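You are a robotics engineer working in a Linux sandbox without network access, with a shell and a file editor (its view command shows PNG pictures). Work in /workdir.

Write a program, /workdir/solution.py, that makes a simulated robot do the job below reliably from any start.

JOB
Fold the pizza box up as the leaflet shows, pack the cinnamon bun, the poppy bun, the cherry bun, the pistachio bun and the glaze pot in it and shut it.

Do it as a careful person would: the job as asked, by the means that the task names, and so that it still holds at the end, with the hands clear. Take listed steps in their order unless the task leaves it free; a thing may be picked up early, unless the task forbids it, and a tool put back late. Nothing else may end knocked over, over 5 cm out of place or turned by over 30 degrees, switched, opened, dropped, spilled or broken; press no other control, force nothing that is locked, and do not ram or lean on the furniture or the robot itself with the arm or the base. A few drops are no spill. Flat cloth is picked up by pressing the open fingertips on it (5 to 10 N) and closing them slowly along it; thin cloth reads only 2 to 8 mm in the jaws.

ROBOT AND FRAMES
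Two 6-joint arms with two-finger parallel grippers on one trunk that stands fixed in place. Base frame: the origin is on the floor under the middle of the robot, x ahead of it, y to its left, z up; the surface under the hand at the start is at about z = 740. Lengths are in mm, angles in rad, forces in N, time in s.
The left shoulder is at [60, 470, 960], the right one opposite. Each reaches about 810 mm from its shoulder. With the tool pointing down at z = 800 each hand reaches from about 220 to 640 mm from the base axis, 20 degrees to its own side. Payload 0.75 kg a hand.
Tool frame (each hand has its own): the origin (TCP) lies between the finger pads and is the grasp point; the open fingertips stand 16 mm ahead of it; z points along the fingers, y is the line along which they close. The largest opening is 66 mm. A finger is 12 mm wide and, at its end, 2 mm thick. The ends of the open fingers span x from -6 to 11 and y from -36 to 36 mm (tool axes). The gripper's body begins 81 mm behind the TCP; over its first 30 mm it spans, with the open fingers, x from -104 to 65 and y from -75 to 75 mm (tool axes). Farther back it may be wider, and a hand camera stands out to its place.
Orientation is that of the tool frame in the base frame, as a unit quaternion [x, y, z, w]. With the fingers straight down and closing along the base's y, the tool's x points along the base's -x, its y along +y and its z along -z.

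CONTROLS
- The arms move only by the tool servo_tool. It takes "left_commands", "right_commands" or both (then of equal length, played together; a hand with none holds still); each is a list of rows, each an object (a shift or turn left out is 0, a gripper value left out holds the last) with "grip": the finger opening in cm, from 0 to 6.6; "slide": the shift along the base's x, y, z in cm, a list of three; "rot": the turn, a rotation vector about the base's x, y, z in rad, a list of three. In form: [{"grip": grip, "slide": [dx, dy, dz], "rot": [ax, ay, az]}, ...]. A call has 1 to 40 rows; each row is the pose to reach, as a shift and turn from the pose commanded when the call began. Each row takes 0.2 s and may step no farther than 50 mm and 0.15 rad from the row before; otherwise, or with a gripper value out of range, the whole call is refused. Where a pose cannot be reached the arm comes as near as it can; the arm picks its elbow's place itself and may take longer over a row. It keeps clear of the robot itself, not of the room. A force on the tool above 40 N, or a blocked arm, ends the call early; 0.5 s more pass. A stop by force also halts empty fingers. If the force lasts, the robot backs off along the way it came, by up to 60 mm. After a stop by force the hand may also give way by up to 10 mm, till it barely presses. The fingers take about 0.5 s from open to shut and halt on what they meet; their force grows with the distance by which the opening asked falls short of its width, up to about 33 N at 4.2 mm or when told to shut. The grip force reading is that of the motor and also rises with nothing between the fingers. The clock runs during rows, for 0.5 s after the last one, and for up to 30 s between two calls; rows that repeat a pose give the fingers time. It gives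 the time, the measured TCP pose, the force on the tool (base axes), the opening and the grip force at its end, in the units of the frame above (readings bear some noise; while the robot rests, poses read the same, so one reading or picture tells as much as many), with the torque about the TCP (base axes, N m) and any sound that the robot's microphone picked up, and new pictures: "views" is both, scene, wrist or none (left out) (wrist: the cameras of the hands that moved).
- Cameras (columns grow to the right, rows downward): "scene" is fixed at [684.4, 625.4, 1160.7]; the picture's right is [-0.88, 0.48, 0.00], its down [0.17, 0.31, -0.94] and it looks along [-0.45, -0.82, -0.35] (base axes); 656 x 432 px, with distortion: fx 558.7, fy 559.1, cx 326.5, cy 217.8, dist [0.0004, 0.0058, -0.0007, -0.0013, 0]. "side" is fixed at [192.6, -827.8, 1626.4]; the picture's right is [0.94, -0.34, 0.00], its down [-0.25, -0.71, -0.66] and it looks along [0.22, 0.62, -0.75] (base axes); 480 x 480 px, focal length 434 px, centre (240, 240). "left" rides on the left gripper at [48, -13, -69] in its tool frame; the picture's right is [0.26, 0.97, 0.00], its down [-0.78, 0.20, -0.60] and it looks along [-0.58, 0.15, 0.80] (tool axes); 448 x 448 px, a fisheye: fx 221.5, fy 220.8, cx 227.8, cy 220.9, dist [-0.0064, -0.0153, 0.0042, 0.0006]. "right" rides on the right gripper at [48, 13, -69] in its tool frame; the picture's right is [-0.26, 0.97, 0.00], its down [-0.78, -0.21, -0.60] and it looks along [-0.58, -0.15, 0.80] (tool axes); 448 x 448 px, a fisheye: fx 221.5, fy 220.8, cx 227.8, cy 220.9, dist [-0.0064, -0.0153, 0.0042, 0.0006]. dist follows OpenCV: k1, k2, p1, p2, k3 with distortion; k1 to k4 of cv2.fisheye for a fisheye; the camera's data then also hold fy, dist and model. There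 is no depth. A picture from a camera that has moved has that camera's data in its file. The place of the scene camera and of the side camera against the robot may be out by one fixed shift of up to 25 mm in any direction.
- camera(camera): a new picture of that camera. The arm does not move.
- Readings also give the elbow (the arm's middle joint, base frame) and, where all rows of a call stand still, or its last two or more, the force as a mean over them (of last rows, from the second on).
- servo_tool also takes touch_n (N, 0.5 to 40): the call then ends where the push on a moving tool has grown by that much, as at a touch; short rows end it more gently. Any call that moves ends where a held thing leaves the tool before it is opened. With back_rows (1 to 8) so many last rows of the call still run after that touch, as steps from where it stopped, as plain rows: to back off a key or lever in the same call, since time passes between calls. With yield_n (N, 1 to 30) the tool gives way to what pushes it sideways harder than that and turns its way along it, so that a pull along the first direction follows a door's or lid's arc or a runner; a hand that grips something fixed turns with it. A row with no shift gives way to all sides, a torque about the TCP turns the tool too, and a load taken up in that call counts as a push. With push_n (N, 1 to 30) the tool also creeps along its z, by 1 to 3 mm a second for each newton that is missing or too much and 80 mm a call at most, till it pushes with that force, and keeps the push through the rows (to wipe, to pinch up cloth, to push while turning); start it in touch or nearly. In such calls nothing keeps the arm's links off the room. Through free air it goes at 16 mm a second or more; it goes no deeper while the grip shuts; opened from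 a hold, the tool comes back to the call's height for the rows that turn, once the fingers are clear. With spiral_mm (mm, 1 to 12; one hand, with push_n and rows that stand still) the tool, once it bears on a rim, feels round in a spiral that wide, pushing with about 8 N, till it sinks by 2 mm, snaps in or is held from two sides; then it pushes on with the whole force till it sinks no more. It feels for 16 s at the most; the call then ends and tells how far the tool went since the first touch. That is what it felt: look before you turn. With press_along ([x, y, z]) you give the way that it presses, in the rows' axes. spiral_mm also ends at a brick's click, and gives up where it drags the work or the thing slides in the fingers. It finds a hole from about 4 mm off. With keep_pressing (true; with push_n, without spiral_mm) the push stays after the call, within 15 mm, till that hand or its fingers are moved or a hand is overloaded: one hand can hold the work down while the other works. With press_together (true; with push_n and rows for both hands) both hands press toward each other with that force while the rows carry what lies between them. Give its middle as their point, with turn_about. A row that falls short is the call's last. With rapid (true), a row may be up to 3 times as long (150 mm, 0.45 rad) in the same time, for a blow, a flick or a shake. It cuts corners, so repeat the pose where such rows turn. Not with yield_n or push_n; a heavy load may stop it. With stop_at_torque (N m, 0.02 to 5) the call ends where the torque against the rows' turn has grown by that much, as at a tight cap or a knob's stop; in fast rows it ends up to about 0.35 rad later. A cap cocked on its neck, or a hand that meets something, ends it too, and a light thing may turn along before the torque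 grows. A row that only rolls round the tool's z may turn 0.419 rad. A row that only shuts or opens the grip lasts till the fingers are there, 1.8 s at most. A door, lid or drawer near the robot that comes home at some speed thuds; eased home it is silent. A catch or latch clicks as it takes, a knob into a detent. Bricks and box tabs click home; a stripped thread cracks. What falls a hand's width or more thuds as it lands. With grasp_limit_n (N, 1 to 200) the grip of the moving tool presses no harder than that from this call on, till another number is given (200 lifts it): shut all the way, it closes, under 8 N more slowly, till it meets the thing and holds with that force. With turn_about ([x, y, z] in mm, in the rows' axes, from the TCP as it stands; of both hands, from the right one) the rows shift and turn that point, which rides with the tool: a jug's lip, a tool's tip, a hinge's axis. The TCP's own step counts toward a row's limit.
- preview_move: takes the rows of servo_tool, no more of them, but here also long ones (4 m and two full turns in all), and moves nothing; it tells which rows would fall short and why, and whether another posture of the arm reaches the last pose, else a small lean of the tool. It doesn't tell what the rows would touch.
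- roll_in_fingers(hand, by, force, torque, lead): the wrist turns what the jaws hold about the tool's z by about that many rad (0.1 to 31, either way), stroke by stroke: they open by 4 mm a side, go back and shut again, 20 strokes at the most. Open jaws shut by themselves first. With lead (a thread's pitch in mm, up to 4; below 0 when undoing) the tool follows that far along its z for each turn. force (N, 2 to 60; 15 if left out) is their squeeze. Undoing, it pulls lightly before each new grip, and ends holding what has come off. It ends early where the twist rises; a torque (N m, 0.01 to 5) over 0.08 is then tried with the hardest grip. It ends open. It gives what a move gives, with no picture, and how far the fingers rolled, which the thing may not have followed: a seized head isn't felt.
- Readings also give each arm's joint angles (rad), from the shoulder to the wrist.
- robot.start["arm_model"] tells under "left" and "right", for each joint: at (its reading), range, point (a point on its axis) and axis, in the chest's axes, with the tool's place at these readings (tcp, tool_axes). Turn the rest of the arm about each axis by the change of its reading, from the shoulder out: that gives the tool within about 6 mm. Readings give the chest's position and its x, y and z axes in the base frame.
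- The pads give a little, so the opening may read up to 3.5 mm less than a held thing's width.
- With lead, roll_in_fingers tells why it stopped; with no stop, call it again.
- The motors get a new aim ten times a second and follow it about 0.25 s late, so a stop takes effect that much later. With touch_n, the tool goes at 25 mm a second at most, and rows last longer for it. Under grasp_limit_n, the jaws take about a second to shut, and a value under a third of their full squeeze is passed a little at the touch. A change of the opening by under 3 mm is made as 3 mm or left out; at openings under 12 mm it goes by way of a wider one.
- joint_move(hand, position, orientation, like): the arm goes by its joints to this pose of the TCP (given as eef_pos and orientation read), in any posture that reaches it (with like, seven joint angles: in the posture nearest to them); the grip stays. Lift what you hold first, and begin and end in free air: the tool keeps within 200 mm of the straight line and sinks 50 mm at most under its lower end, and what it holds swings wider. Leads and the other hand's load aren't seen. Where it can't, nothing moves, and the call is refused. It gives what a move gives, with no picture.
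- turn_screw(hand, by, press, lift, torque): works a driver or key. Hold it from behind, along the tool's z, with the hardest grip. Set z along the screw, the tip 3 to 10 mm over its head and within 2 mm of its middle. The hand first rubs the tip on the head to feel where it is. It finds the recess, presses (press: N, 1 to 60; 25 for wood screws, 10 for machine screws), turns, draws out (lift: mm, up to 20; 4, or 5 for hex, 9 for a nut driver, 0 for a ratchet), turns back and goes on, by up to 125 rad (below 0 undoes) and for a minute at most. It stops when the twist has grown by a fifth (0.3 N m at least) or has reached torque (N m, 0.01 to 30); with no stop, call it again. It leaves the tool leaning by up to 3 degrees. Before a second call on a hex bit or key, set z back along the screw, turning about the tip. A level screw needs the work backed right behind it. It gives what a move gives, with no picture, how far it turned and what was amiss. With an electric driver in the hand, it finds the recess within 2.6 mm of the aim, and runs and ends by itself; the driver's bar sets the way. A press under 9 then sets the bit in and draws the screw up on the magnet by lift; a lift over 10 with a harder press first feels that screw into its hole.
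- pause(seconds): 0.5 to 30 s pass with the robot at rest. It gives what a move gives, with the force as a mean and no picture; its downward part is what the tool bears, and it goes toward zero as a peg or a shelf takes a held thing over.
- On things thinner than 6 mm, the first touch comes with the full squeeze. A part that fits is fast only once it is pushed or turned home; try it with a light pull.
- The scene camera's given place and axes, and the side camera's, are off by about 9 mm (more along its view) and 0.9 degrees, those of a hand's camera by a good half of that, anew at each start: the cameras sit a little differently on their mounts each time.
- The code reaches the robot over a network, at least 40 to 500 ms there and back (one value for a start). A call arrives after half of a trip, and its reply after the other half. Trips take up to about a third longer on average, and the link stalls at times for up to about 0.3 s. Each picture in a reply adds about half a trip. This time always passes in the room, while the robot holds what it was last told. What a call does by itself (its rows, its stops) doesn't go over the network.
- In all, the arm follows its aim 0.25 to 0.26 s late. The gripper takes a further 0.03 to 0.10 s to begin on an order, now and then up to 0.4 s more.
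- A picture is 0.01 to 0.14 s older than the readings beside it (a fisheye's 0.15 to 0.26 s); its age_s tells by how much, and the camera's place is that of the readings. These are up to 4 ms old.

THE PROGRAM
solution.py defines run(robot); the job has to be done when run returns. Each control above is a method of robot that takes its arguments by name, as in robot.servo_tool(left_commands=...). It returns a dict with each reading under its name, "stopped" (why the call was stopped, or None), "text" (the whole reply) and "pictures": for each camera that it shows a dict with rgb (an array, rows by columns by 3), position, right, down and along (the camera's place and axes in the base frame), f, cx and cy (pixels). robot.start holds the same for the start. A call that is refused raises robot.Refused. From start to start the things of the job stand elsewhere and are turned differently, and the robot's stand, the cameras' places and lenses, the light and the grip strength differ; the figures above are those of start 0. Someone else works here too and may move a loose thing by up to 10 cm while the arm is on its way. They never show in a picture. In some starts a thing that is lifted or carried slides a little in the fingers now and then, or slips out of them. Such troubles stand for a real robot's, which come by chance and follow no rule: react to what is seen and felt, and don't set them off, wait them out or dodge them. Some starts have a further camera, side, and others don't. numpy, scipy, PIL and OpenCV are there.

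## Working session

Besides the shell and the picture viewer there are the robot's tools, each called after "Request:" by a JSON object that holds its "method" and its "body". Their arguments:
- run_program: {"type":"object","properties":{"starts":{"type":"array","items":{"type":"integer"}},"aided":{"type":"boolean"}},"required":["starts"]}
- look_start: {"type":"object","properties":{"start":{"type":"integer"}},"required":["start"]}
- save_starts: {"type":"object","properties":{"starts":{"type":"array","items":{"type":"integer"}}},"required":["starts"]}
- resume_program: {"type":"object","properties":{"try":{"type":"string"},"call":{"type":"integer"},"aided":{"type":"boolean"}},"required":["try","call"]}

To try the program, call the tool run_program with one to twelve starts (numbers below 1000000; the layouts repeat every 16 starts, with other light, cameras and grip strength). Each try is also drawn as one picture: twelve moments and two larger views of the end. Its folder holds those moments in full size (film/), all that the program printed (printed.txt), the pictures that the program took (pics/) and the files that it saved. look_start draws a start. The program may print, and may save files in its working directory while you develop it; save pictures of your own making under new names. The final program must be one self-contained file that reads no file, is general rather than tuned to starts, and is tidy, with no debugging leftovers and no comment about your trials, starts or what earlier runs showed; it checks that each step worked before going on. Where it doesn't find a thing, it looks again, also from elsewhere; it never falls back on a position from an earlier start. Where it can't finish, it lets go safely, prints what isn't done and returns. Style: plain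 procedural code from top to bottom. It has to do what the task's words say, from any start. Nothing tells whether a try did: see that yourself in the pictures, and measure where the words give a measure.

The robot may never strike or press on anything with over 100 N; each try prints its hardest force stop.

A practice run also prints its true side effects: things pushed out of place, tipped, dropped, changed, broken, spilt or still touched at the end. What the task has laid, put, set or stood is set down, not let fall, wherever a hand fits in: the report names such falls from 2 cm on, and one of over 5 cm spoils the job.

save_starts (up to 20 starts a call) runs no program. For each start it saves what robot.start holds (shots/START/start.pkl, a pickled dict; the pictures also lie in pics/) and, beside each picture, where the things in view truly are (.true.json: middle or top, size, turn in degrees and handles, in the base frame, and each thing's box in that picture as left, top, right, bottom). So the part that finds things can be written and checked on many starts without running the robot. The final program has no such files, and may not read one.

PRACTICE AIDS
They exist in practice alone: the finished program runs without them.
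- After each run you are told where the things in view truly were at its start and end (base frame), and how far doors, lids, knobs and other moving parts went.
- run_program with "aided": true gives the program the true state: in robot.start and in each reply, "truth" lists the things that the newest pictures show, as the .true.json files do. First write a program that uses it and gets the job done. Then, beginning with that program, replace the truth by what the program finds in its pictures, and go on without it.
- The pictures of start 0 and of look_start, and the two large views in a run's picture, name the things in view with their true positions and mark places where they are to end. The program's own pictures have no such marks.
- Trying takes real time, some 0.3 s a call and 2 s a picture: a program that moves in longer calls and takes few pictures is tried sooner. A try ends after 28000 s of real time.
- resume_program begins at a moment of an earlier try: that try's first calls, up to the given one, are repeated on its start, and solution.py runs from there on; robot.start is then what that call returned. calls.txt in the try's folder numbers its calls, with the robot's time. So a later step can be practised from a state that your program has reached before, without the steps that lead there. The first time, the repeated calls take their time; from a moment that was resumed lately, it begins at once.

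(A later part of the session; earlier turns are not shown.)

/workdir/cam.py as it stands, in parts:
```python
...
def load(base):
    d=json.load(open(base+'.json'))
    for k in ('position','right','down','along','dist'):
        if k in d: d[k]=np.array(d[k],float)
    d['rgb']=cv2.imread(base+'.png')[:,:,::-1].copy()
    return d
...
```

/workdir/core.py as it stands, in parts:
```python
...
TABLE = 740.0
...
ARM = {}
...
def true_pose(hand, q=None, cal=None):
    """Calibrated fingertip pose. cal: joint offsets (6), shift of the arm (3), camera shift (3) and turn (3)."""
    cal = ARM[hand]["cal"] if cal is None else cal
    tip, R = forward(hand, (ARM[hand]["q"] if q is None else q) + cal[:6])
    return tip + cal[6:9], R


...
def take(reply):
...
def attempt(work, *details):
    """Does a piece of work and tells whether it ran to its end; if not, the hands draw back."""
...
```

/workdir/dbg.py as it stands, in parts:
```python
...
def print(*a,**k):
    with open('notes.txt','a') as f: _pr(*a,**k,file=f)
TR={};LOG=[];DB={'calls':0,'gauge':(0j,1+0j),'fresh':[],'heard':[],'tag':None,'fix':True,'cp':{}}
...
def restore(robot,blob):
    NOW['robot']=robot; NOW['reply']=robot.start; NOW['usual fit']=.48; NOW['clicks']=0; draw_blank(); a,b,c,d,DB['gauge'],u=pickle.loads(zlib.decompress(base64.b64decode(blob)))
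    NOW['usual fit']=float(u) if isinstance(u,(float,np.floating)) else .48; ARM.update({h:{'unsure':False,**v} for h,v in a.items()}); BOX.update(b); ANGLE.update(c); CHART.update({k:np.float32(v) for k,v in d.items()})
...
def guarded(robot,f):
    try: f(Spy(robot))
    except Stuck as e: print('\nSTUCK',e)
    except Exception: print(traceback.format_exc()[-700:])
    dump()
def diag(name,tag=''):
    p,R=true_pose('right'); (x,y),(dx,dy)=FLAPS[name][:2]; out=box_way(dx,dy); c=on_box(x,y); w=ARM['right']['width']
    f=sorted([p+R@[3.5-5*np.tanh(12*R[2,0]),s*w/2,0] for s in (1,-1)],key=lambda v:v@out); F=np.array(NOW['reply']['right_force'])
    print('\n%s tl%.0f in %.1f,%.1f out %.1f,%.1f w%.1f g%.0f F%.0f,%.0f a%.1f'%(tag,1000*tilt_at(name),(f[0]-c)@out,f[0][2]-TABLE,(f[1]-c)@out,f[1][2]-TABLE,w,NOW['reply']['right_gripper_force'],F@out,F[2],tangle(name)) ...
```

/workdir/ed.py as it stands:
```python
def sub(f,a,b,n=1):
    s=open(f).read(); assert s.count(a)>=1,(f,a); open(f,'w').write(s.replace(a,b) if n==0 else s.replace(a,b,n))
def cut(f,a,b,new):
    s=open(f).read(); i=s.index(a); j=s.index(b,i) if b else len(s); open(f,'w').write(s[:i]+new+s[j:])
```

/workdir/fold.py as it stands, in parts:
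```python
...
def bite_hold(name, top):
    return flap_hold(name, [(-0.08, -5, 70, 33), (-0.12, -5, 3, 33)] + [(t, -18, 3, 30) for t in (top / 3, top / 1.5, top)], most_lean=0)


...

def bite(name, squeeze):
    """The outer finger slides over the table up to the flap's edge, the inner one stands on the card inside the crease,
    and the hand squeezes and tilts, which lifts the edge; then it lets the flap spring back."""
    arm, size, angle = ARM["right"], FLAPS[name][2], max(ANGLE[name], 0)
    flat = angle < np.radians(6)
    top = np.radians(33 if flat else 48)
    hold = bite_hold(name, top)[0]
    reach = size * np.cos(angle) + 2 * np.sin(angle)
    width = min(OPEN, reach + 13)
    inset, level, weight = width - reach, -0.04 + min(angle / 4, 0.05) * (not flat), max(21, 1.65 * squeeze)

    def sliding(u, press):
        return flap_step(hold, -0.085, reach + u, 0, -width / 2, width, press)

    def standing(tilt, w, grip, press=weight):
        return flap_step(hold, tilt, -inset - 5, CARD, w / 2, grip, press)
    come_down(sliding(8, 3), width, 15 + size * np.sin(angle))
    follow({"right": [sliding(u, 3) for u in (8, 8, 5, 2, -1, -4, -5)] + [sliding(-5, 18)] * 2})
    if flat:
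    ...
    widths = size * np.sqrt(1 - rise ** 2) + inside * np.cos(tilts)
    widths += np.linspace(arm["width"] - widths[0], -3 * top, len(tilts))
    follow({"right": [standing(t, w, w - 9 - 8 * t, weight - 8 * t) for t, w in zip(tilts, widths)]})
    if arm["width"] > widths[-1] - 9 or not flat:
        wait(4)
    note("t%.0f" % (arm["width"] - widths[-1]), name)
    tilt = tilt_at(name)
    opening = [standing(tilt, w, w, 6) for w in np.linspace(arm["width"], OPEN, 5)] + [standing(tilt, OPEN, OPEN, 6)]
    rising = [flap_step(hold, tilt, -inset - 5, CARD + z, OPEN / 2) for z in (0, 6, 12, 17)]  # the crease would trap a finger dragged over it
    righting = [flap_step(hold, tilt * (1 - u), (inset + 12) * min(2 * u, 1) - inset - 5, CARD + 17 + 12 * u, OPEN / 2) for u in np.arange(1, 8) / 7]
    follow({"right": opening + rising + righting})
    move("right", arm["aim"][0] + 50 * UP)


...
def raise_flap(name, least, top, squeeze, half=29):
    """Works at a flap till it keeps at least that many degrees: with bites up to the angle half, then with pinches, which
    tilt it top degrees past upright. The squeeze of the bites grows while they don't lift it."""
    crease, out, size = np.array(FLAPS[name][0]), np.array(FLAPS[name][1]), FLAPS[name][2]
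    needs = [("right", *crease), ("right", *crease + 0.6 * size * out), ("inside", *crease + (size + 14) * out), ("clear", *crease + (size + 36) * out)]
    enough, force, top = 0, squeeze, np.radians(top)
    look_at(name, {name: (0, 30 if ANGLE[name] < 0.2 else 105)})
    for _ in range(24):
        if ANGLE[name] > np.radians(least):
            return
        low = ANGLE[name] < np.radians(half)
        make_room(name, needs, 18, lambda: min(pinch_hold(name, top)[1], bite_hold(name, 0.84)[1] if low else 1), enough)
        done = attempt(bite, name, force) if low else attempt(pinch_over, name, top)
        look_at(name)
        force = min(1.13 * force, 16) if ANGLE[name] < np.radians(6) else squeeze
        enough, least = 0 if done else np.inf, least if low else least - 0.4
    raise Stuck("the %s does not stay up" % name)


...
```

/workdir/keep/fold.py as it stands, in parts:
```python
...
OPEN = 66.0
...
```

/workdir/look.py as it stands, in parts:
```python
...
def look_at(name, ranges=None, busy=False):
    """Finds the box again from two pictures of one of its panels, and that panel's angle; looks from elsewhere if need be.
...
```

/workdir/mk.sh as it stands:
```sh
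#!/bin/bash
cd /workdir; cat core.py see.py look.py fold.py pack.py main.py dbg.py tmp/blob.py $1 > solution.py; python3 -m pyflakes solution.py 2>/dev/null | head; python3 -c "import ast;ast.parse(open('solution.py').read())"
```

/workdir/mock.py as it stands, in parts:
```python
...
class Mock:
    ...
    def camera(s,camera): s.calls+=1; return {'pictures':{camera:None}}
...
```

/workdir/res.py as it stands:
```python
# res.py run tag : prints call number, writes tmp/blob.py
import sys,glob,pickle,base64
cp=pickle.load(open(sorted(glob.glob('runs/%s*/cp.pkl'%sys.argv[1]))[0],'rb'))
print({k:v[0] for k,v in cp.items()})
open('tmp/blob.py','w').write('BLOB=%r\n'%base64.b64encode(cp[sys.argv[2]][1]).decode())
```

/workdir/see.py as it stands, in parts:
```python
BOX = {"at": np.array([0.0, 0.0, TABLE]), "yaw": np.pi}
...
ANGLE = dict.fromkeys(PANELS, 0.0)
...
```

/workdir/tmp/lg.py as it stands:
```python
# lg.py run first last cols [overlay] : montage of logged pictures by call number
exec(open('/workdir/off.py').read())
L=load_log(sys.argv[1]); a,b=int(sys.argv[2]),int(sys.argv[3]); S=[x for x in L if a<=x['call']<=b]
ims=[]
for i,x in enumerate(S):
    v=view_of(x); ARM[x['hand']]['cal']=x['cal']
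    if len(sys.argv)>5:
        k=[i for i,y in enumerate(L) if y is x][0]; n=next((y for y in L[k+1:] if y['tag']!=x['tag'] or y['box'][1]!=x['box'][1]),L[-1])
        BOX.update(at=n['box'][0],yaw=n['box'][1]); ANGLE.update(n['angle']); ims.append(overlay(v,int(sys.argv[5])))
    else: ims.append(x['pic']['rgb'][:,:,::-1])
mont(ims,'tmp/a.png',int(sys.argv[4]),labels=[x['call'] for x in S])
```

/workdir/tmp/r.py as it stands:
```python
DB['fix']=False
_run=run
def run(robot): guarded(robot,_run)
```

View /workdir/tmp/b.png

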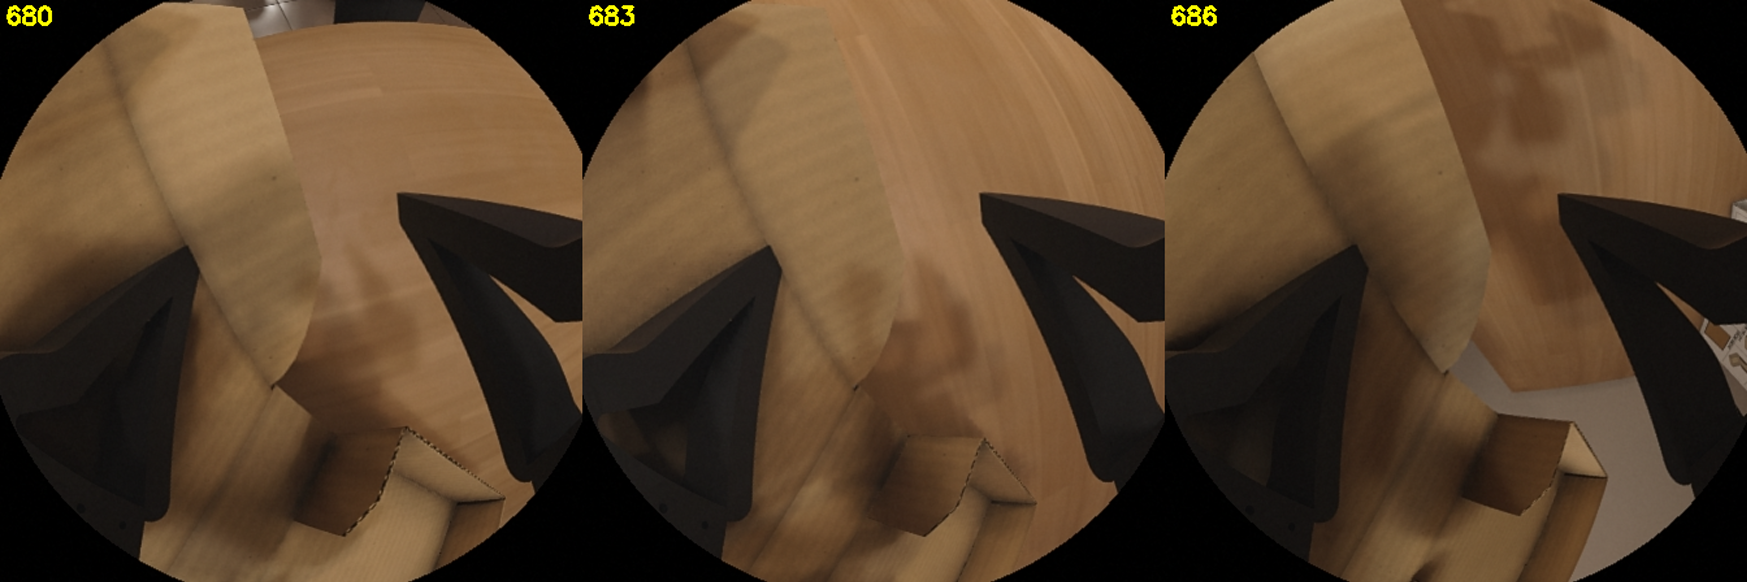

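```bash
cd /workdir && python3 res.py 080_start116 raise_lid_flaps && cat > tmp/at.py <<'E'
# at.py run call : appends state (box, angles, cal) of the first logged picture after that call to tmp/blob.py
import sys,pickle,glob,numpy as np
L=pickle.load(open(sorted(glob.glob('runs/%s*/log.pkl'%sys.argv[1]))[0],'rb')); c=int(sys.argv[2])
x=next(x for x in L if x['call']>c)
cal={h:[y for y in L if y['hand']==h and y['call']<=c+60][-1]['cal'].tolist() for h in ('left','right')}
open('tmp/blob.py','a').write('AT=%r\n'%((x['box'][0].tolist(),float(x['box'][1]),{k:float(v) for k,v in x['angle'].items()},cal),))
open('tmp/blob.py','a').write('''def restore_at(robot):
    restore(robot,BLOB); take(robot.start); BOX.update(at=np.array(AT[0]),yaw=AT[1]); ANGLE.update(AT[2])
    for h,a in ARM.items():
        a['cal']=np.array(AT[3][h]); a['aim']=true_pose(h); a['trim']=np.zeros(6); a['unsure']=True; a['grip']=66.0
        a['sent']=np.array(robot.start[h+'_eef_pos'],float),Rotation.from_quat(robot.start[h+'_orientation']).as_matrix()
    ARM['left']['aim']=(np.array([340,400,TABLE+220.]),ARM['left']['aim'][1])
''')
print(x['call'],x['box'],{k:round(np.degrees(v)) for k,v in x['angle'].items()})
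E
python3 tmp/at.py 080_start116 668 && cat > tmp/e.py <<'E'
DB['fix']=False
_follow=follow
def go(robot):
    global follow
    restore_at(robot); name='right wing'
    print(bite_hold(name,np.radians(48)))
    def follow(paths,**o):
        p=paths.get('right',[]); low=p and p[0][0][2]<TABLE+45 and any(s[3] is not None for s in p)
        n=4 if low and len(p)>9 else 99
        for i in range(0,len(p),n):
            _follow({'right':p[i:i+n]},**o)
            if low: robot.camera(camera='right'); diag(name,'%d'%DB['calls'])
    bite(name,11)
    follow=_follow
    robot.camera(camera='right'); diag(name,'end'); print(TR['pizza box lid']['centre'])
def run(robot): guarded(robot,go)
E
./mk.sh tmp/e.py
```

```text
{'raise_sides': 57, 'turn_ears_in': 275, 'roll_front': 368, 'roll': 444, 'raise_lid_flaps': 566}
680 (array([433.94028861, -44.38903802, 740.        ]), np.float64(3.1355872318283247)) {'floor': 0, 'front wall': 95, 'wall top': 88, 'inner wall': 94, 'back wall': 0, 'lid': 0, 'flap': 86, 'right side': 90, 'right front ear': 92, 'right back ear': 86, 'right wing': 18, 'left side': 90, 'left front ear': 90, 'left back ear': 83, 'left wing': 0}
```

Request:
{"method": "resume_program", "body": {"try": "080_start116", "call": 668, "aided": true}}

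```text
start 116: the program ran to its end; ended at 1527 s after 30 calls; force stops 1, the hardest at 40 N; side effects: bun box lid is still touched; bun box does not stay where it was left; picture: runs/081_start116/film.png
truly, at the start (base frame, mm): pizza box middle [489.0, -118.0, 741.0], turned -175.0 degrees; cinnamon bun middle [387.0, 153.0, 762.0]; pizza box inside top [489.0, -120.0, 743.0], turned -175.0 degrees; poppy bun middle [383.0, 243.0, 762.0]; cherry bun middle [477.0, 157.0, 762.0]; pistachio bun middle [472.0, 247.0, 762.0]; glaze pot middle [567.0, 161.0, 764.0], turned -87.0 degrees; pizza box right front ear middle [362.0, -5.0, 741.0], turned to -0.0 degrees (shut 90.0, open 0.0); pizza box right side middle [372.0, -127.0, 741.0], turned to 0.0 degrees (shut 90.0, open 0.0); pizza box front wall middle [479.0, 5.0, 741.0], turned to -0.0 degrees (shut 90.0, open 0.0); pizza box wall top middle [477.0, 35.0, 741.0], turned to -0.0 degrees (shut 90.0, open 0.0); pizza box inner wall middle [475.0, 64.0, 741.0], turned to 0.0 degrees (shut 90.0, open 0.0); pizza box right back ear middle [381.0, -249.0, 741.0], turned to 0.0 degrees (shut 90.0, open 0.0); dark serving board middle [474.0, 202.0, 745.0], turned -87.0 degrees; pizza box back wall middle [499.0, -241.0, 741.0], turned to -0.0 degrees (shut 90.0, open 0.0); pizza box left front ear middle [597.0, 14.0, 741.0], turned to -0.0 degrees (shut 90.0, open 0.0)
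truly, at the end (base frame, mm): pizza box middle [406.0, -51.0, 882.0], turned -180.0 degrees; cinnamon bun middle [387.0, 153.0, 762.0]; pizza box inside top [405.0, -53.0, 883.0], turned -180.0 degrees; poppy bun middle [383.0, 243.0, 762.0]; cherry bun middle [477.0, 157.0, 762.0]; pistachio bun middle [472.0, 247.0, 762.0]; glaze pot middle [567.0, 161.0, 764.0], turned -87.0 degrees; pizza box right lid wing middle [325.0, -295.0, 810.0], turned to 35.3 degrees (shut 90.0, open 0.0); pizza box lid middle [390.0, -291.0, 892.0], turned to -3.5 degrees (shut 90.0, open 0.0); pizza box right back ear middle [340.0, -143.0, 849.0], turned to 85.1 degrees (shut 90.0, open 0.0); pizza box lid flap middle [368.0, -384.0, 905.0], turned to 83.7 degrees (shut 90.0, open 0.0); pizza box back wall middle [394.0, -174.0, 889.0], turned to -1.8 degrees (shut 90.0, open 0.0); pizza box left lid wing middle [446.0, -295.0, 984.0], turned to 0.5 degrees (shut 90.0, open 0.0); pizza box left back ear middle [406.0, -144.0, 956.0], turned to 83.2 degrees (shut 90.0, open 0.0); pizza box right side middle [335.0, -48.0, 817.0], turned to 88.7 degrees (shut 90.0, open 0.0); pizza box left side middle [432.0, -48.0, 974.0], turned to 88.7 degrees (shut 90.0, open 0.0)
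truly, parts that move: pizza box right front ear turns from 90 (shut) to 0 (open) degrees: -0 at the start, -6.6 to 144.8 on the way, 89.6 at the end; pizza box right side turns from 90 (shut) to 0 (open) degrees: 0 at the start, 0 to 139 on the way, 88.7 at the end; pizza box front wall turns from 90 (shut) to 0 (open) degrees: -0 at the start, -0.1 to 91.5 on the way, 89.5 at the end; pizza box wall top turns from 90 (shut) to 0 (open) degrees: -0 at the start, -0.1 to 98.3 on the way, 80 at the end; pizza box inner wall turns from 90 (shut) to 0 (open) degrees: 0 at the start, -3.7 to 108.8 on the way, 99.1 at the end; pizza box right back ear turns from 90 (shut) to 0 (open) degrees: 0 at the start, -6.8 to 146.7 on the way, 85.1 at the end; pizza box back wall turns from 90 (shut) to 0 (open) degrees: -0 at the start, -1.8 to 0.2 on the way, -1.8 at the end; pizza box left front ear turns from 90 (shut) to 0 (open) degrees: -0 at the start, -11.3 to 142.5 on the way, 89.6 at the end
```

```bash
cd /workdir && cat runs/081_start116/notes.txt; python3 tmp/lg.py 081_start116 0 40 4
```

```text
(('right wing', 1, 0, -25), 0.12)

9 tl-73 in -13.7,4.3 out 43.3,0.1 w57.1 g3 F8,18 a15.3 
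11 tl20 in -13.0,2.6 out 41.5,3.7 w54.6 g9 F10,20 a18.2 c-1 
13 tl178 in -14.0,2.7 out 38.6,12.1 w53.4 g9 F12,20 a30.0 
15 tl513 in -9.9,3.5 out 25.2,23.3 w40.3 g12 F9,18 a46.5 
17 tl835 in -14.7,4.1 out 11.9,33.6 w39.7 g10 F17,20 a65.3 t-2=65 
20 tl826 in -19.1,2.9 out 20.8,46.2 w58.8 g0 F-11,-1 a35.3 
22 tl836 in -16.8,8.3 out 27.4,57.2 w65.9 g0 F-7,-8 a35.3 
24 tl600 in -3.6,22.8 out 50.8,60.1 w65.9 g0 F-9,-6 a35.3 
26 tl130 in 7.8,27.9 out 73.2,36.5 w65.9 g0 F-9,-6 a35.3 
28 tl6 in 6.8,30.7 out 72.7,31.1 w65.9 g0 F-7,-6 a35.3 
end tl2 in 8.1,80.4 out 74.0,80.5 w65.9 g0 F0,-8 a35.3 [390.0, -291.0, 892.0]
```

View /workdir/tmp/a.png

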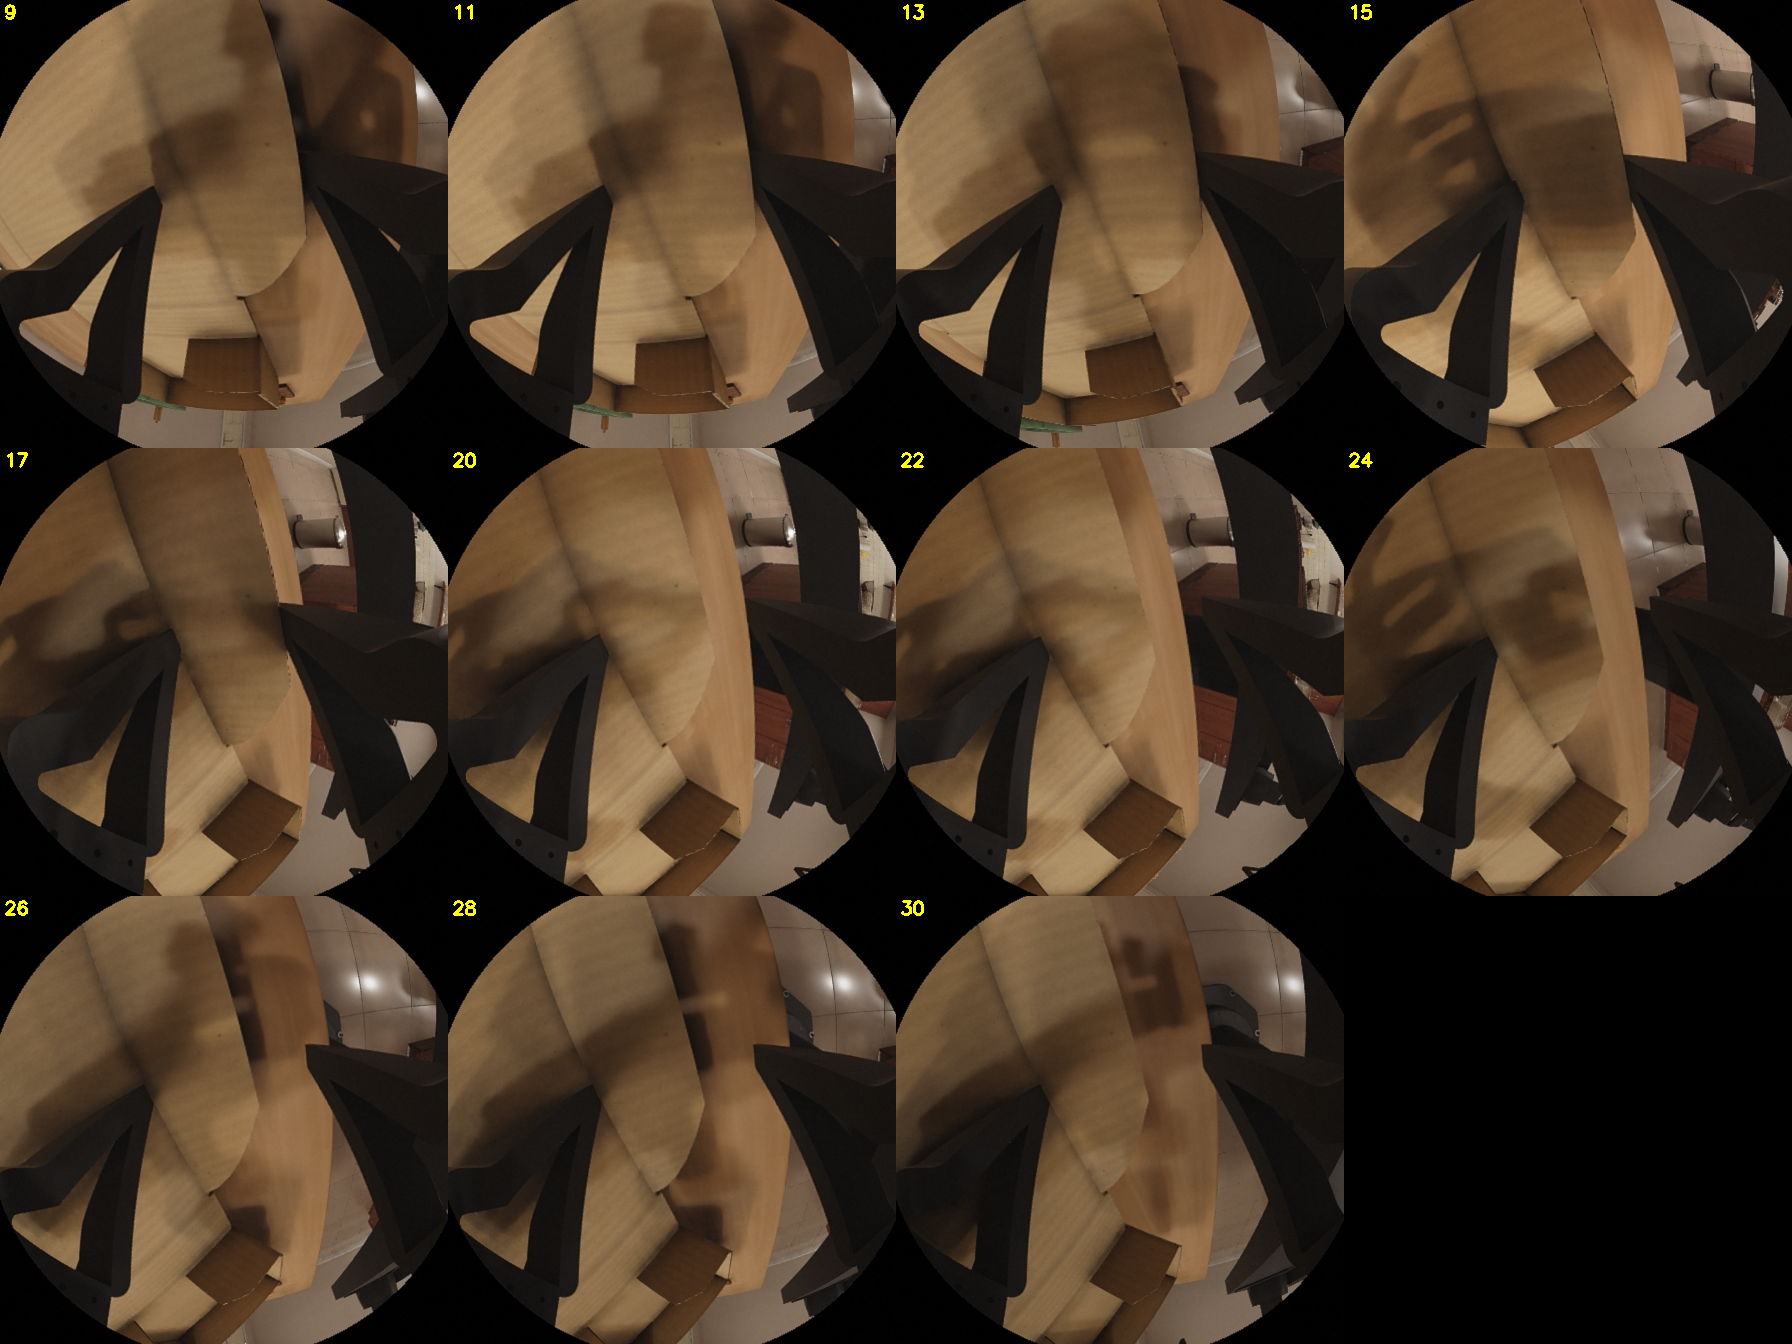

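```bash
cd /workdir && python3 - <<'E'
from ed import *
sub('fold.py','''    width = min(OPEN, reach + 13)
    inset, level, weight = width - reach, -0.04 + min(angle / 4, 0.05) * (not flat), max(21, 1.65 * squeeze)
''','''    width, squeeze = (min(OPEN, reach + 13), squeeze) if flat else (min(OPEN, reach + 18), 6)
    inset, level, weight = width - reach, -0.04 + min(angle / 4, 0.05) * (not flat), max(21 if flat else 23, 1.65 * squeeze)
''')
E
./mk.sh tmp/e.py
```

```text
(no output)
```

Request:
{"method": "resume_program", "body": {"try": "080_start116", "call": 668, "aided": true}}

```text
start 116: the program ran to its end; ended at 1524 s after 27 calls; force stops 0; side effects: none; picture: runs/082_start116/film.png
truly, at the start (base frame, mm): pizza box middle [489.0, -118.0, 741.0], turned -175.0 degrees; cinnamon bun middle [387.0, 153.0, 762.0]; pizza box inside top [489.0, -120.0, 743.0], turned -175.0 degrees; poppy bun middle [383.0, 243.0, 762.0]; cherry bun middle [477.0, 157.0, 762.0]; pistachio bun middle [472.0, 247.0, 762.0]; glaze pot middle [567.0, 161.0, 764.0], turned -87.0 degrees; pizza box right front ear middle [362.0, -5.0, 741.0], turned to -0.0 degrees (shut 90.0, open 0.0); pizza box right side middle [372.0, -127.0, 741.0], turned to 0.0 degrees (shut 90.0, open 0.0); pizza box front wall middle [479.0, 5.0, 741.0], turned to -0.0 degrees (shut 90.0, open 0.0); pizza box wall top middle [477.0, 35.0, 741.0], turned to -0.0 degrees (shut 90.0, open 0.0); pizza box inner wall middle [475.0, 64.0, 741.0], turned to 0.0 degrees (shut 90.0, open 0.0); pizza box right back ear middle [381.0, -249.0, 741.0], turned to 0.0 degrees (shut 90.0, open 0.0); dark serving board middle [474.0, 202.0, 745.0], turned -87.0 degrees; pizza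 box back wall middle [499.0, -241.0, 741.0], turned to -0.0 degrees (shut 90.0, open 0.0); pizza box left front ear middle [597.0, 14.0, 741.0], turned to -0.0 degrees (shut 90.0, open 0.0)
truly, at the end (base frame, mm): pizza box middle [451.0, -50.0, 742.0], turned 180.0 degrees; cinnamon bun middle [387.0, 153.0, 762.0]; pizza box inside top [451.0, -51.0, 743.0], turned 180.0 degrees; poppy bun middle [383.0, 243.0, 762.0]; cherry bun middle [477.0, 157.0, 762.0]; pistachio bun middle [472.0, 247.0, 762.0]; glaze pot middle [567.0, 161.0, 764.0], turned -87.0 degrees; pizza box right lid wing middle [348.0, -294.0, 757.0], turned to 47.1 degrees (shut 90.0, open 0.0); pizza box right back ear middle [387.0, -145.0, 769.0], turned to 85.1 degrees (shut 90.0, open 0.0); pizza box lid middle [449.0, -291.0, 741.0], turned to 0.1 degrees (shut 90.0, open 0.0); pizza box lid flap middle [449.0, -385.0, 763.0], turned to 83.8 degrees (shut 90.0, open 0.0); pizza box back wall middle [450.0, -173.0, 742.0], turned to -0.1 degrees (shut 90.0, open 0.0); pizza box right side middle [359.0, -49.0, 768.0], turned to 88.7 degrees (shut 90.0, open 0.0); pizza box left back ear middle [513.0, -147.0, 769.0], turned to 83.2 degrees (shut 90.0, open 0.0); pizza box left lid wing middle [557.0, -295.0, 742.0], turned to 0.4 degrees (shut 90.0, open 0.0); dark serving board middle [474.0, 202.0, 745.0], turned -87.0 degrees
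truly, parts that move: pizza box right front ear turns from 90 (shut) to 0 (open) degrees: -0 at the start, -0 to -0 on the way, -0 at the end; pizza box right side turns from 90 (shut) to 0 (open) degrees: 0 at the start, 0 to 88.7 on the way, 88.7 at the end; pizza box front wall turns from 90 (shut) to 0 (open) degrees: -0 at the start, -0 to -0 on the way, -0 at the end; pizza box wall top turns from 90 (shut) to 0 (open) degrees: -0 at the start, -0 to -0 on the way, -0 at the end; pizza box inner wall turns from 90 (shut) to 0 (open) degrees: 0 at the start, 0 to 0 on the way, 0 at the end; pizza box right back ear turns from 90 (shut) to 0 (open) degrees: 0 at the start, 0 to 85.1 on the way, 85.1 at the end; pizza box back wall turns from 90 (shut) to 0 (open) degrees: -0 at the start, -0.1 to -0 on the way, -0.1 at the end; pizza box left front ear turns from 90 (shut) to 0 (open) degrees: -0 at the start, -0 to -0 on the way, -0 at the end
```

```bash
cd /workdir && cat runs/082_start116/notes.txt; python3 tmp/lg.py 082_start116 0 22 4
```

```text
(('right wing', 1, 0, -25), 0.12)

6 tl-71 in -17.3,4.5 out 43.9,0.1 w61.4 g3 F7,17 a15.3 
8 tl23 in -17.5,2.6 out 40.9,4.0 w58.4 g5 F10,21 a18.4 c-3 
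10 tl177 in -18.0,2.5 out 38.1,12.5 w57.0 g6 F12,21 a30.8 
12 tl514 in -19.6,3.2 out 25.9,28.8 w52.2 g6 F13,20 a57.7 
14 tl843 in -20.4,3.6 out 9.8,37.5 w45.4 g6 F15,22 a83.5 t3=84 
17 tl831 in -24.7,3.6 out 15.6,47.8 w59.8 g0 F-12,1 a47.1 
19 tl841 in -22.6,8.1 out 21.3,57.1 w65.8 g0 F-7,-7 a47.1 
21 tl606 in -6.7,23.0 out 47.4,60.5 w65.8 g0 F-9,-6 a47.1 
23 tl127 in 8.4,29.4 out 73.7,37.7 w65.8 g0 F-8,-5 a47.1 
25 tl7 in 8.2,31.0 out 74.0,31.5 w65.8 g0 F-7,-5 a47.1 
end tl-1 in 8.5,80.7 out 74.3,80.6 w65.8 g0 F1,-7 a47.1 [449.0, -291.0, 741.0]
```

View /workdir/tmp/a.png

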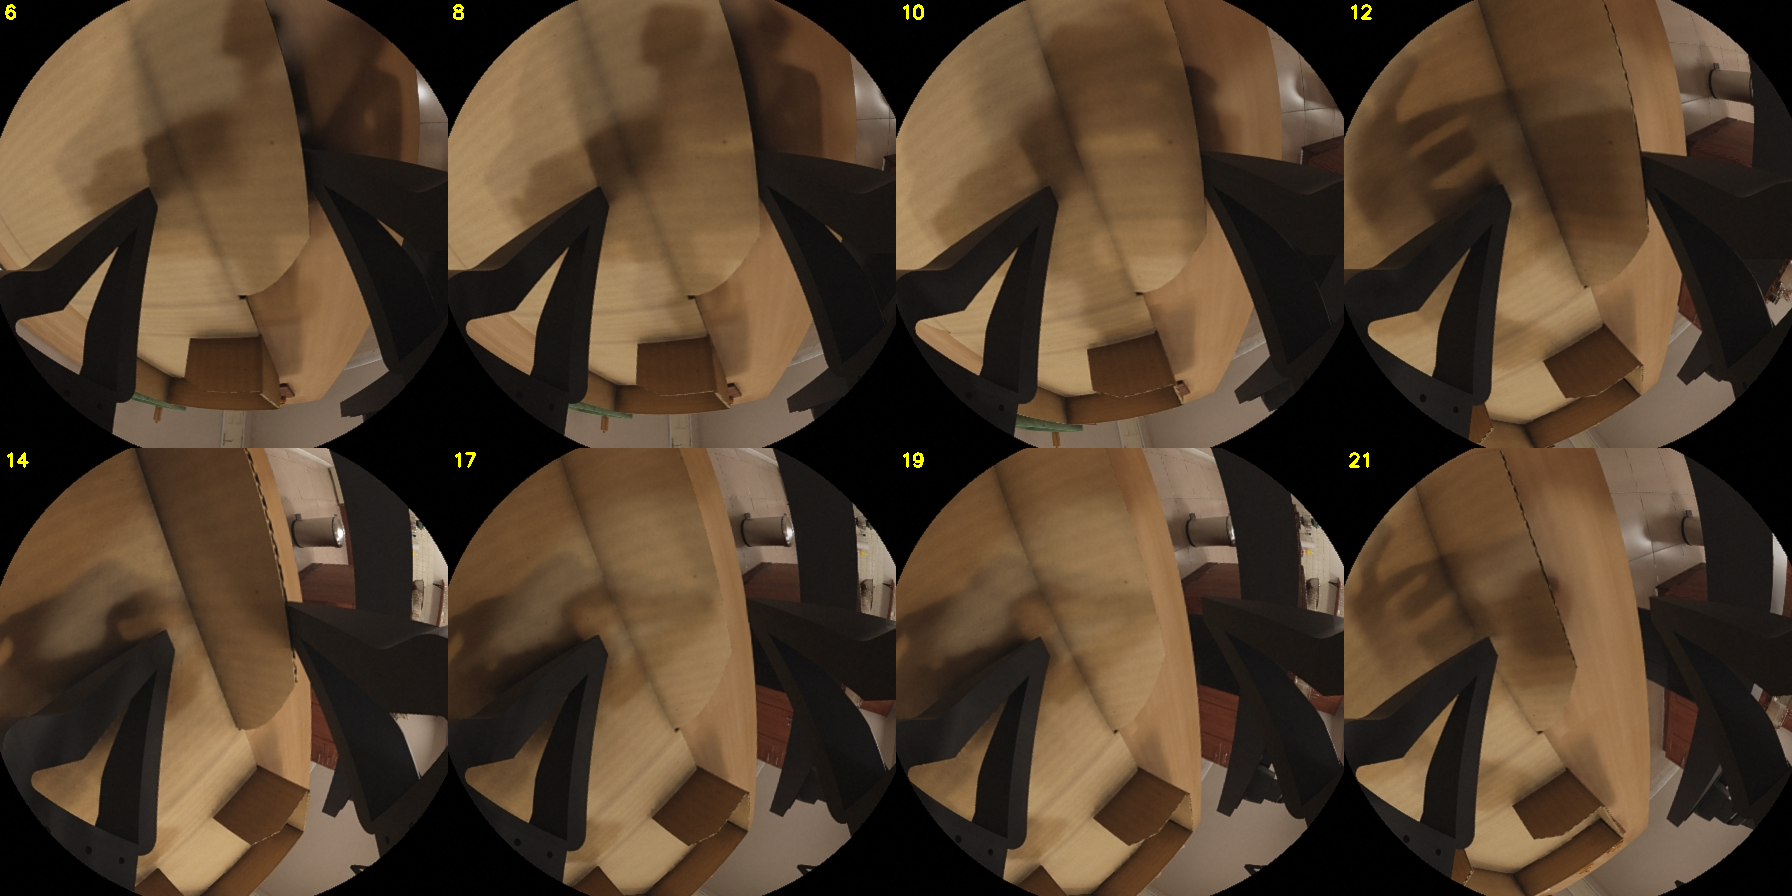

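```bash
cd /workdir && python3 - <<'E'
from ed import *
sub('fold.py','''    width, squeeze = (min(OPEN, reach + 13), squeeze) if flat else (min(OPEN, reach + 18), 6)
    inset, level, weight = width - reach, -0.04 + min(angle / 4, 0.05) * (not flat), max(21 if flat else 23, 1.65 * squeeze)
''','''    width = min(OPEN, reach + 18)
    inset, level, weight = width - reach, -0.04 + min(angle / 4, 0.05) * (not flat), max(22, 1.65 * squeeze)
''')
sub('fold.py','''        done = attempt(bite, name, force) if low else attempt(pinch_over, name, top)
        look_at(name)
        force = min(1.13 * force, 16) if ANGLE[name] < np.radians(6) else squeeze
''','''        flat = ANGLE[name] < np.radians(6)
        done = attempt(bite, name, force if flat else 6, flat) if low else attempt(pinch_over, name, top)
        look_at(name)
        force = min(1.13 * force, 16) if flat else force
''')
sub('fold.py','''def bite(name, squeeze):''','''def bite(name, squeeze, flat):''')
sub('fold.py','''    flat = angle < np.radians(6)
    top =''','''    top =''')
sub('fold.py','''tilt it top degrees past upright. The squeeze of the bites grows while they don't lift it."""''','''tilt it top degrees past upright. The squeeze of the bites grows while they don't lift it; after that it is light, or
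    the standing finger would slide into the crease and stick there."""''')
sub('fold.py','''  # the crease would trap a finger dragged over it''','')
E
grep -n "bite" mock.py; : > tmp/blob.py; ./mk.sh tmp/r.py; python3 mock.py 078_start103 | tail -3 | cut -c1-600
```

```text
42:                s.w[h]=max(10*r['grip']+12*('bite' in S and r['grip']<6),39 if 'carry' in S else 9 if ('stroke_home' in S or 'swing_lid' in S and h=='left') else 2)
50:            for f in ('bite','pinch_over'):
51:                if f in S: n=S[f].f_locals['name']; TA[n]=np.radians(min(np.degrees(TA[n])+18,40) if f=='bite' else 87 if n!='wall top' else 60)
|2 rs0 |2 rs18 |2 rs36 |2 rs87 |2 ls0 |2 ls18 |2 ls36 |2 ls87 |2 rfe0 |2 rfe80 rs87 |2 lfe0 |2 lfe80 ls87 |2 lbe0 |2 lbe80 ls87 |2 rbe0 |2 rbe80 rs87 |2 wt0 |2 wt18 |2 wt36 |2 wt40 |2 wt60 [room -89,-1.00>16 to 354,-138 y180] |2 [room 16,0.11] |2 |2 fw90 |2 f0 |2 f18 |2 f36 |2 f87 |2 rw0 [room -44,-0.33>44 to 438,-378 y180] |2 |2 rw18 |2 rw36 |2 rw87 |2 lw0 [room 36,-0.10>40 to 384,-420 y192] |2 |2 lw18 |2 lw36 |2 lw87 |2 f87 [room 41,-1.00>4 to 330,-78 y180] |2 [room 4,0.12] [cin r 0.099 l0.30] [pop l 0.048 l0.42] [che l 0.061 l0.42] [pis l 0.094 l0.00] [gla l 0.109 l-0.30] |2 |2 |2 bw21 l0 |
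END layout 7 calls 702 t 1349 cpu 27 box [330. -78. 740.] 180
```

```bash
cd /workdir && for d in runs/07[789]_* runs/080_*; do echo "$d: $(tr '\n' ' ' < $d/notes.txt | grep -oP '\|(rs|ls|wt|f|rw|lw) -?\d+\(' | tr -d '|(' | tr -d ' ' | tr '\n' ' ')"; done
```

```text
runs/077_start102: rs-1 rs-0 rs0 rs3 rs5 rs7 rs29 rs83 ls0 ls7 ls20 ls39 ls84 wt1 wt9 wt25 wt57 f2 f15 f35 f85 rw2 rw17 rw35 rw85 rw86 lw2 lw6 lw19 lw37 lw88 
runs/077_start104: rs0 rs15 rs37 rs84 ls-0 ls10 ls29 ls83 wt1 wt10 wt24 wt56 f3 f15 f46 f85 rw2 rw21 rw49 rw87 lw2 lw17 lw38 lw86 
runs/077_start106: rs0 rs16 rs35 rs84 ls1 ls12 ls33 ls84 wt1 wt10 wt22 wt52 wt57 f2 f18 f48 f85 rw3 rw18 rw19 rw41 rw87 lw3 lw3 lw2 lw3 lw6 lw22 lw38 lw86 
runs/077_start110: rs1 rs0 rs7 rs31 rs85 ls-0 ls13 ls33 ls84 wt1 wt9 wt20 wt51 wt57 f2 f16 f47 f85 rw2 rw20 rw38 rw88 lw2 lw1 lw1 lw0 lw1 lw2 lw11 lw31 lw85 lw84 lw85 lw84 lw85 
runs/078_start100: rs0 rs16 rs36 rs85 ls-0 ls16 ls34 ls84 wt2 wt4 wt13 wt30 wt54 
runs/078_start103: rs-0 rs19 rs38 rs84 ls1 ls12 ls31 ls85 wt0 wt8 wt21 wt33 wt55 f2 f15 f42 f86 rw2 rw2 rw2 rw2 rw13 rw33 rw87 lw3 lw18 lw36 lw86 
runs/078_start112: rs-0 rs0 rs7 rs16 rs36 rs38 rs39 rs41 rs42 rs83 ls1 ls7 ls30 ls85 wt2 wt10 wt23 wt55 f1 f3 f4 f19 f37 f85 rw2 rw17 rw36 rw85 lw3 lw0 lw2 lw1 lw1 lw1 lw2 lw1 lw4 lw20 lw38 lw86 
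runs/078_start117: rs-0 rs15 rs34 rs84 ls0 ls14 ls32 ls84 wt1 wt10 wt21 wt41 wt55 f2 f5 f19 f60 f86 rw3 rw20 rw38 rw85 lw3 lw19 lw35 lw88 
runs/078_start98: rs-0 rs12 rs35 rs84 ls0 ls12 ls35 ls83 wt1 wt10 wt25 wt54 f2 f11 f35 f85 rw2 rw18 rw18 rw18 rw18 
runs/078_start99: rs0 rs17 rs36 rs85 ls-0 ls17 ls34 ls84 wt1 wt6 wt19 wt38 wt56 f2 f17 f46 f86 rw2 rw24 rw24 rw42 rw88 lw2 lw11 lw32 lw86 
runs/079_start105: rs-0 rs18 rs34 rs84 ls0 ls17 ls35 ls84 wt1 wt10 wt25 wt45 wt56 f1 f18 f48 f85 rw2 rw19 rw35 rw86 lw1 lw19 lw37 lw87 f85 
runs/079_start108: rs0 rs17 rs16 rs17 rs17 rs40 rs85 ls1 ls14 ls34 ls84 wt1 wt12 wt25 wt48 wt55 f0 f18 f34 f86 rw2 rw17 rw19 rw41 rw86 lw2 lw16 lw34 lw87 f85 
runs/079_start109: rs0 rs0 rs16 rs35 rs84 ls-0 ls0 ls16 ls36 ls83 wt1 wt2 wt6 wt8 wt21 wt48 wt57 f1 f18 f47 f86 rw3 rw19 rw36 rw87 lw3 lw2 lw3 lw2 lw6 lw21 lw40 lw87 f85 
runs/079_start111: rs0 rs20 rs20 rs21 rs21 rs21 rs21 rs21 rs21 rs22 rs21 rs22 rs22 rs22 rs21 rs38 rs85 ls-0 ls13 ls34 ls84 wt1 wt10 wt27 wt42 wt55 f1 f19 f46 f86 rw3 rw19 rw21 rw41 rw87 lw2 lw13 lw34 lw86 f85 
runs/079_start112: rs-0 rs17 rs35 rs38 rs41 rs84 ls0 ls11 ls31 ls84 wt1 wt10 wt28 wt58 f2 f15 f37 f86 rw3 rw18 rw36 rw86 lw3 lw15 lw37 lw88 f85 
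runs/079_start123: rs-0 rs10 rs29 rs47 rs83 ls-0 ls12 ls35 ls83 wt1 wt10 wt24 wt56 f1 f10 f28 f29 f29 f29 f66 f85 rw2 rw18 rw18 rw18 rw18 
runs/080_start114: rs-1 rs17 rs35 rs84 ls1 ls17 ls35 ls83 wt1 wt1 wt5 wt14 wt28 wt59 f1 f16 f43 f85 rw1 rw21 rw42 rw87 lw2 lw17 lw37 lw87 f85 
runs/080_start116: rs0 rs8 rs16 rs36 rs84 ls-0 ls-0 ls5 ls7 ls28 ls63 ls83 wt2 wt2 wt10 wt24 wt56 f2 f8 f26 f44 f86 rw3 rw18 rw18 rw18 rw18 
runs/080_start123: rs-0 rs16 rs33 rs34 rs34 rs35 rs37 rs40 rs83 ls0 ls12 ls33 ls84 wt2 wt10 wt28 wt59 f1 f15 f36 f85 rw2 rw19 rw19 rw19 rw19 
runs/080_start130: rs-0 rs-0 rs17 rs34 rs84 ls2 ls15 ls34 ls84 wt1 wt3 wt6 wt21 wt34 wt59 f2 f17 f36 f85 rw2 rw2 rw19 rw44 rw87 lw2 lw12 lw28 lw61 lw87 f85 
runs/080_start132: rs0 rs17 rs16 rs35 rs84 ls-0 ls14 ls33 ls83 wt2 wt11 wt26 wt42 wt56 f1 f18 f43 f85 rw3 rw19 rw42 rw87 lw3 lw17 lw37 lw88 f84 
runs/080_start139: rs-0 rs18 rs35 rs84 ls0 ls1 ls15 ls34 ls85 wt2 wt2 wt6 wt20 wt32 wt62 f1 f18 f46 f85 rw2 rw19 rw47 rw87 lw2 lw15 lw34 lw88 f85 
```

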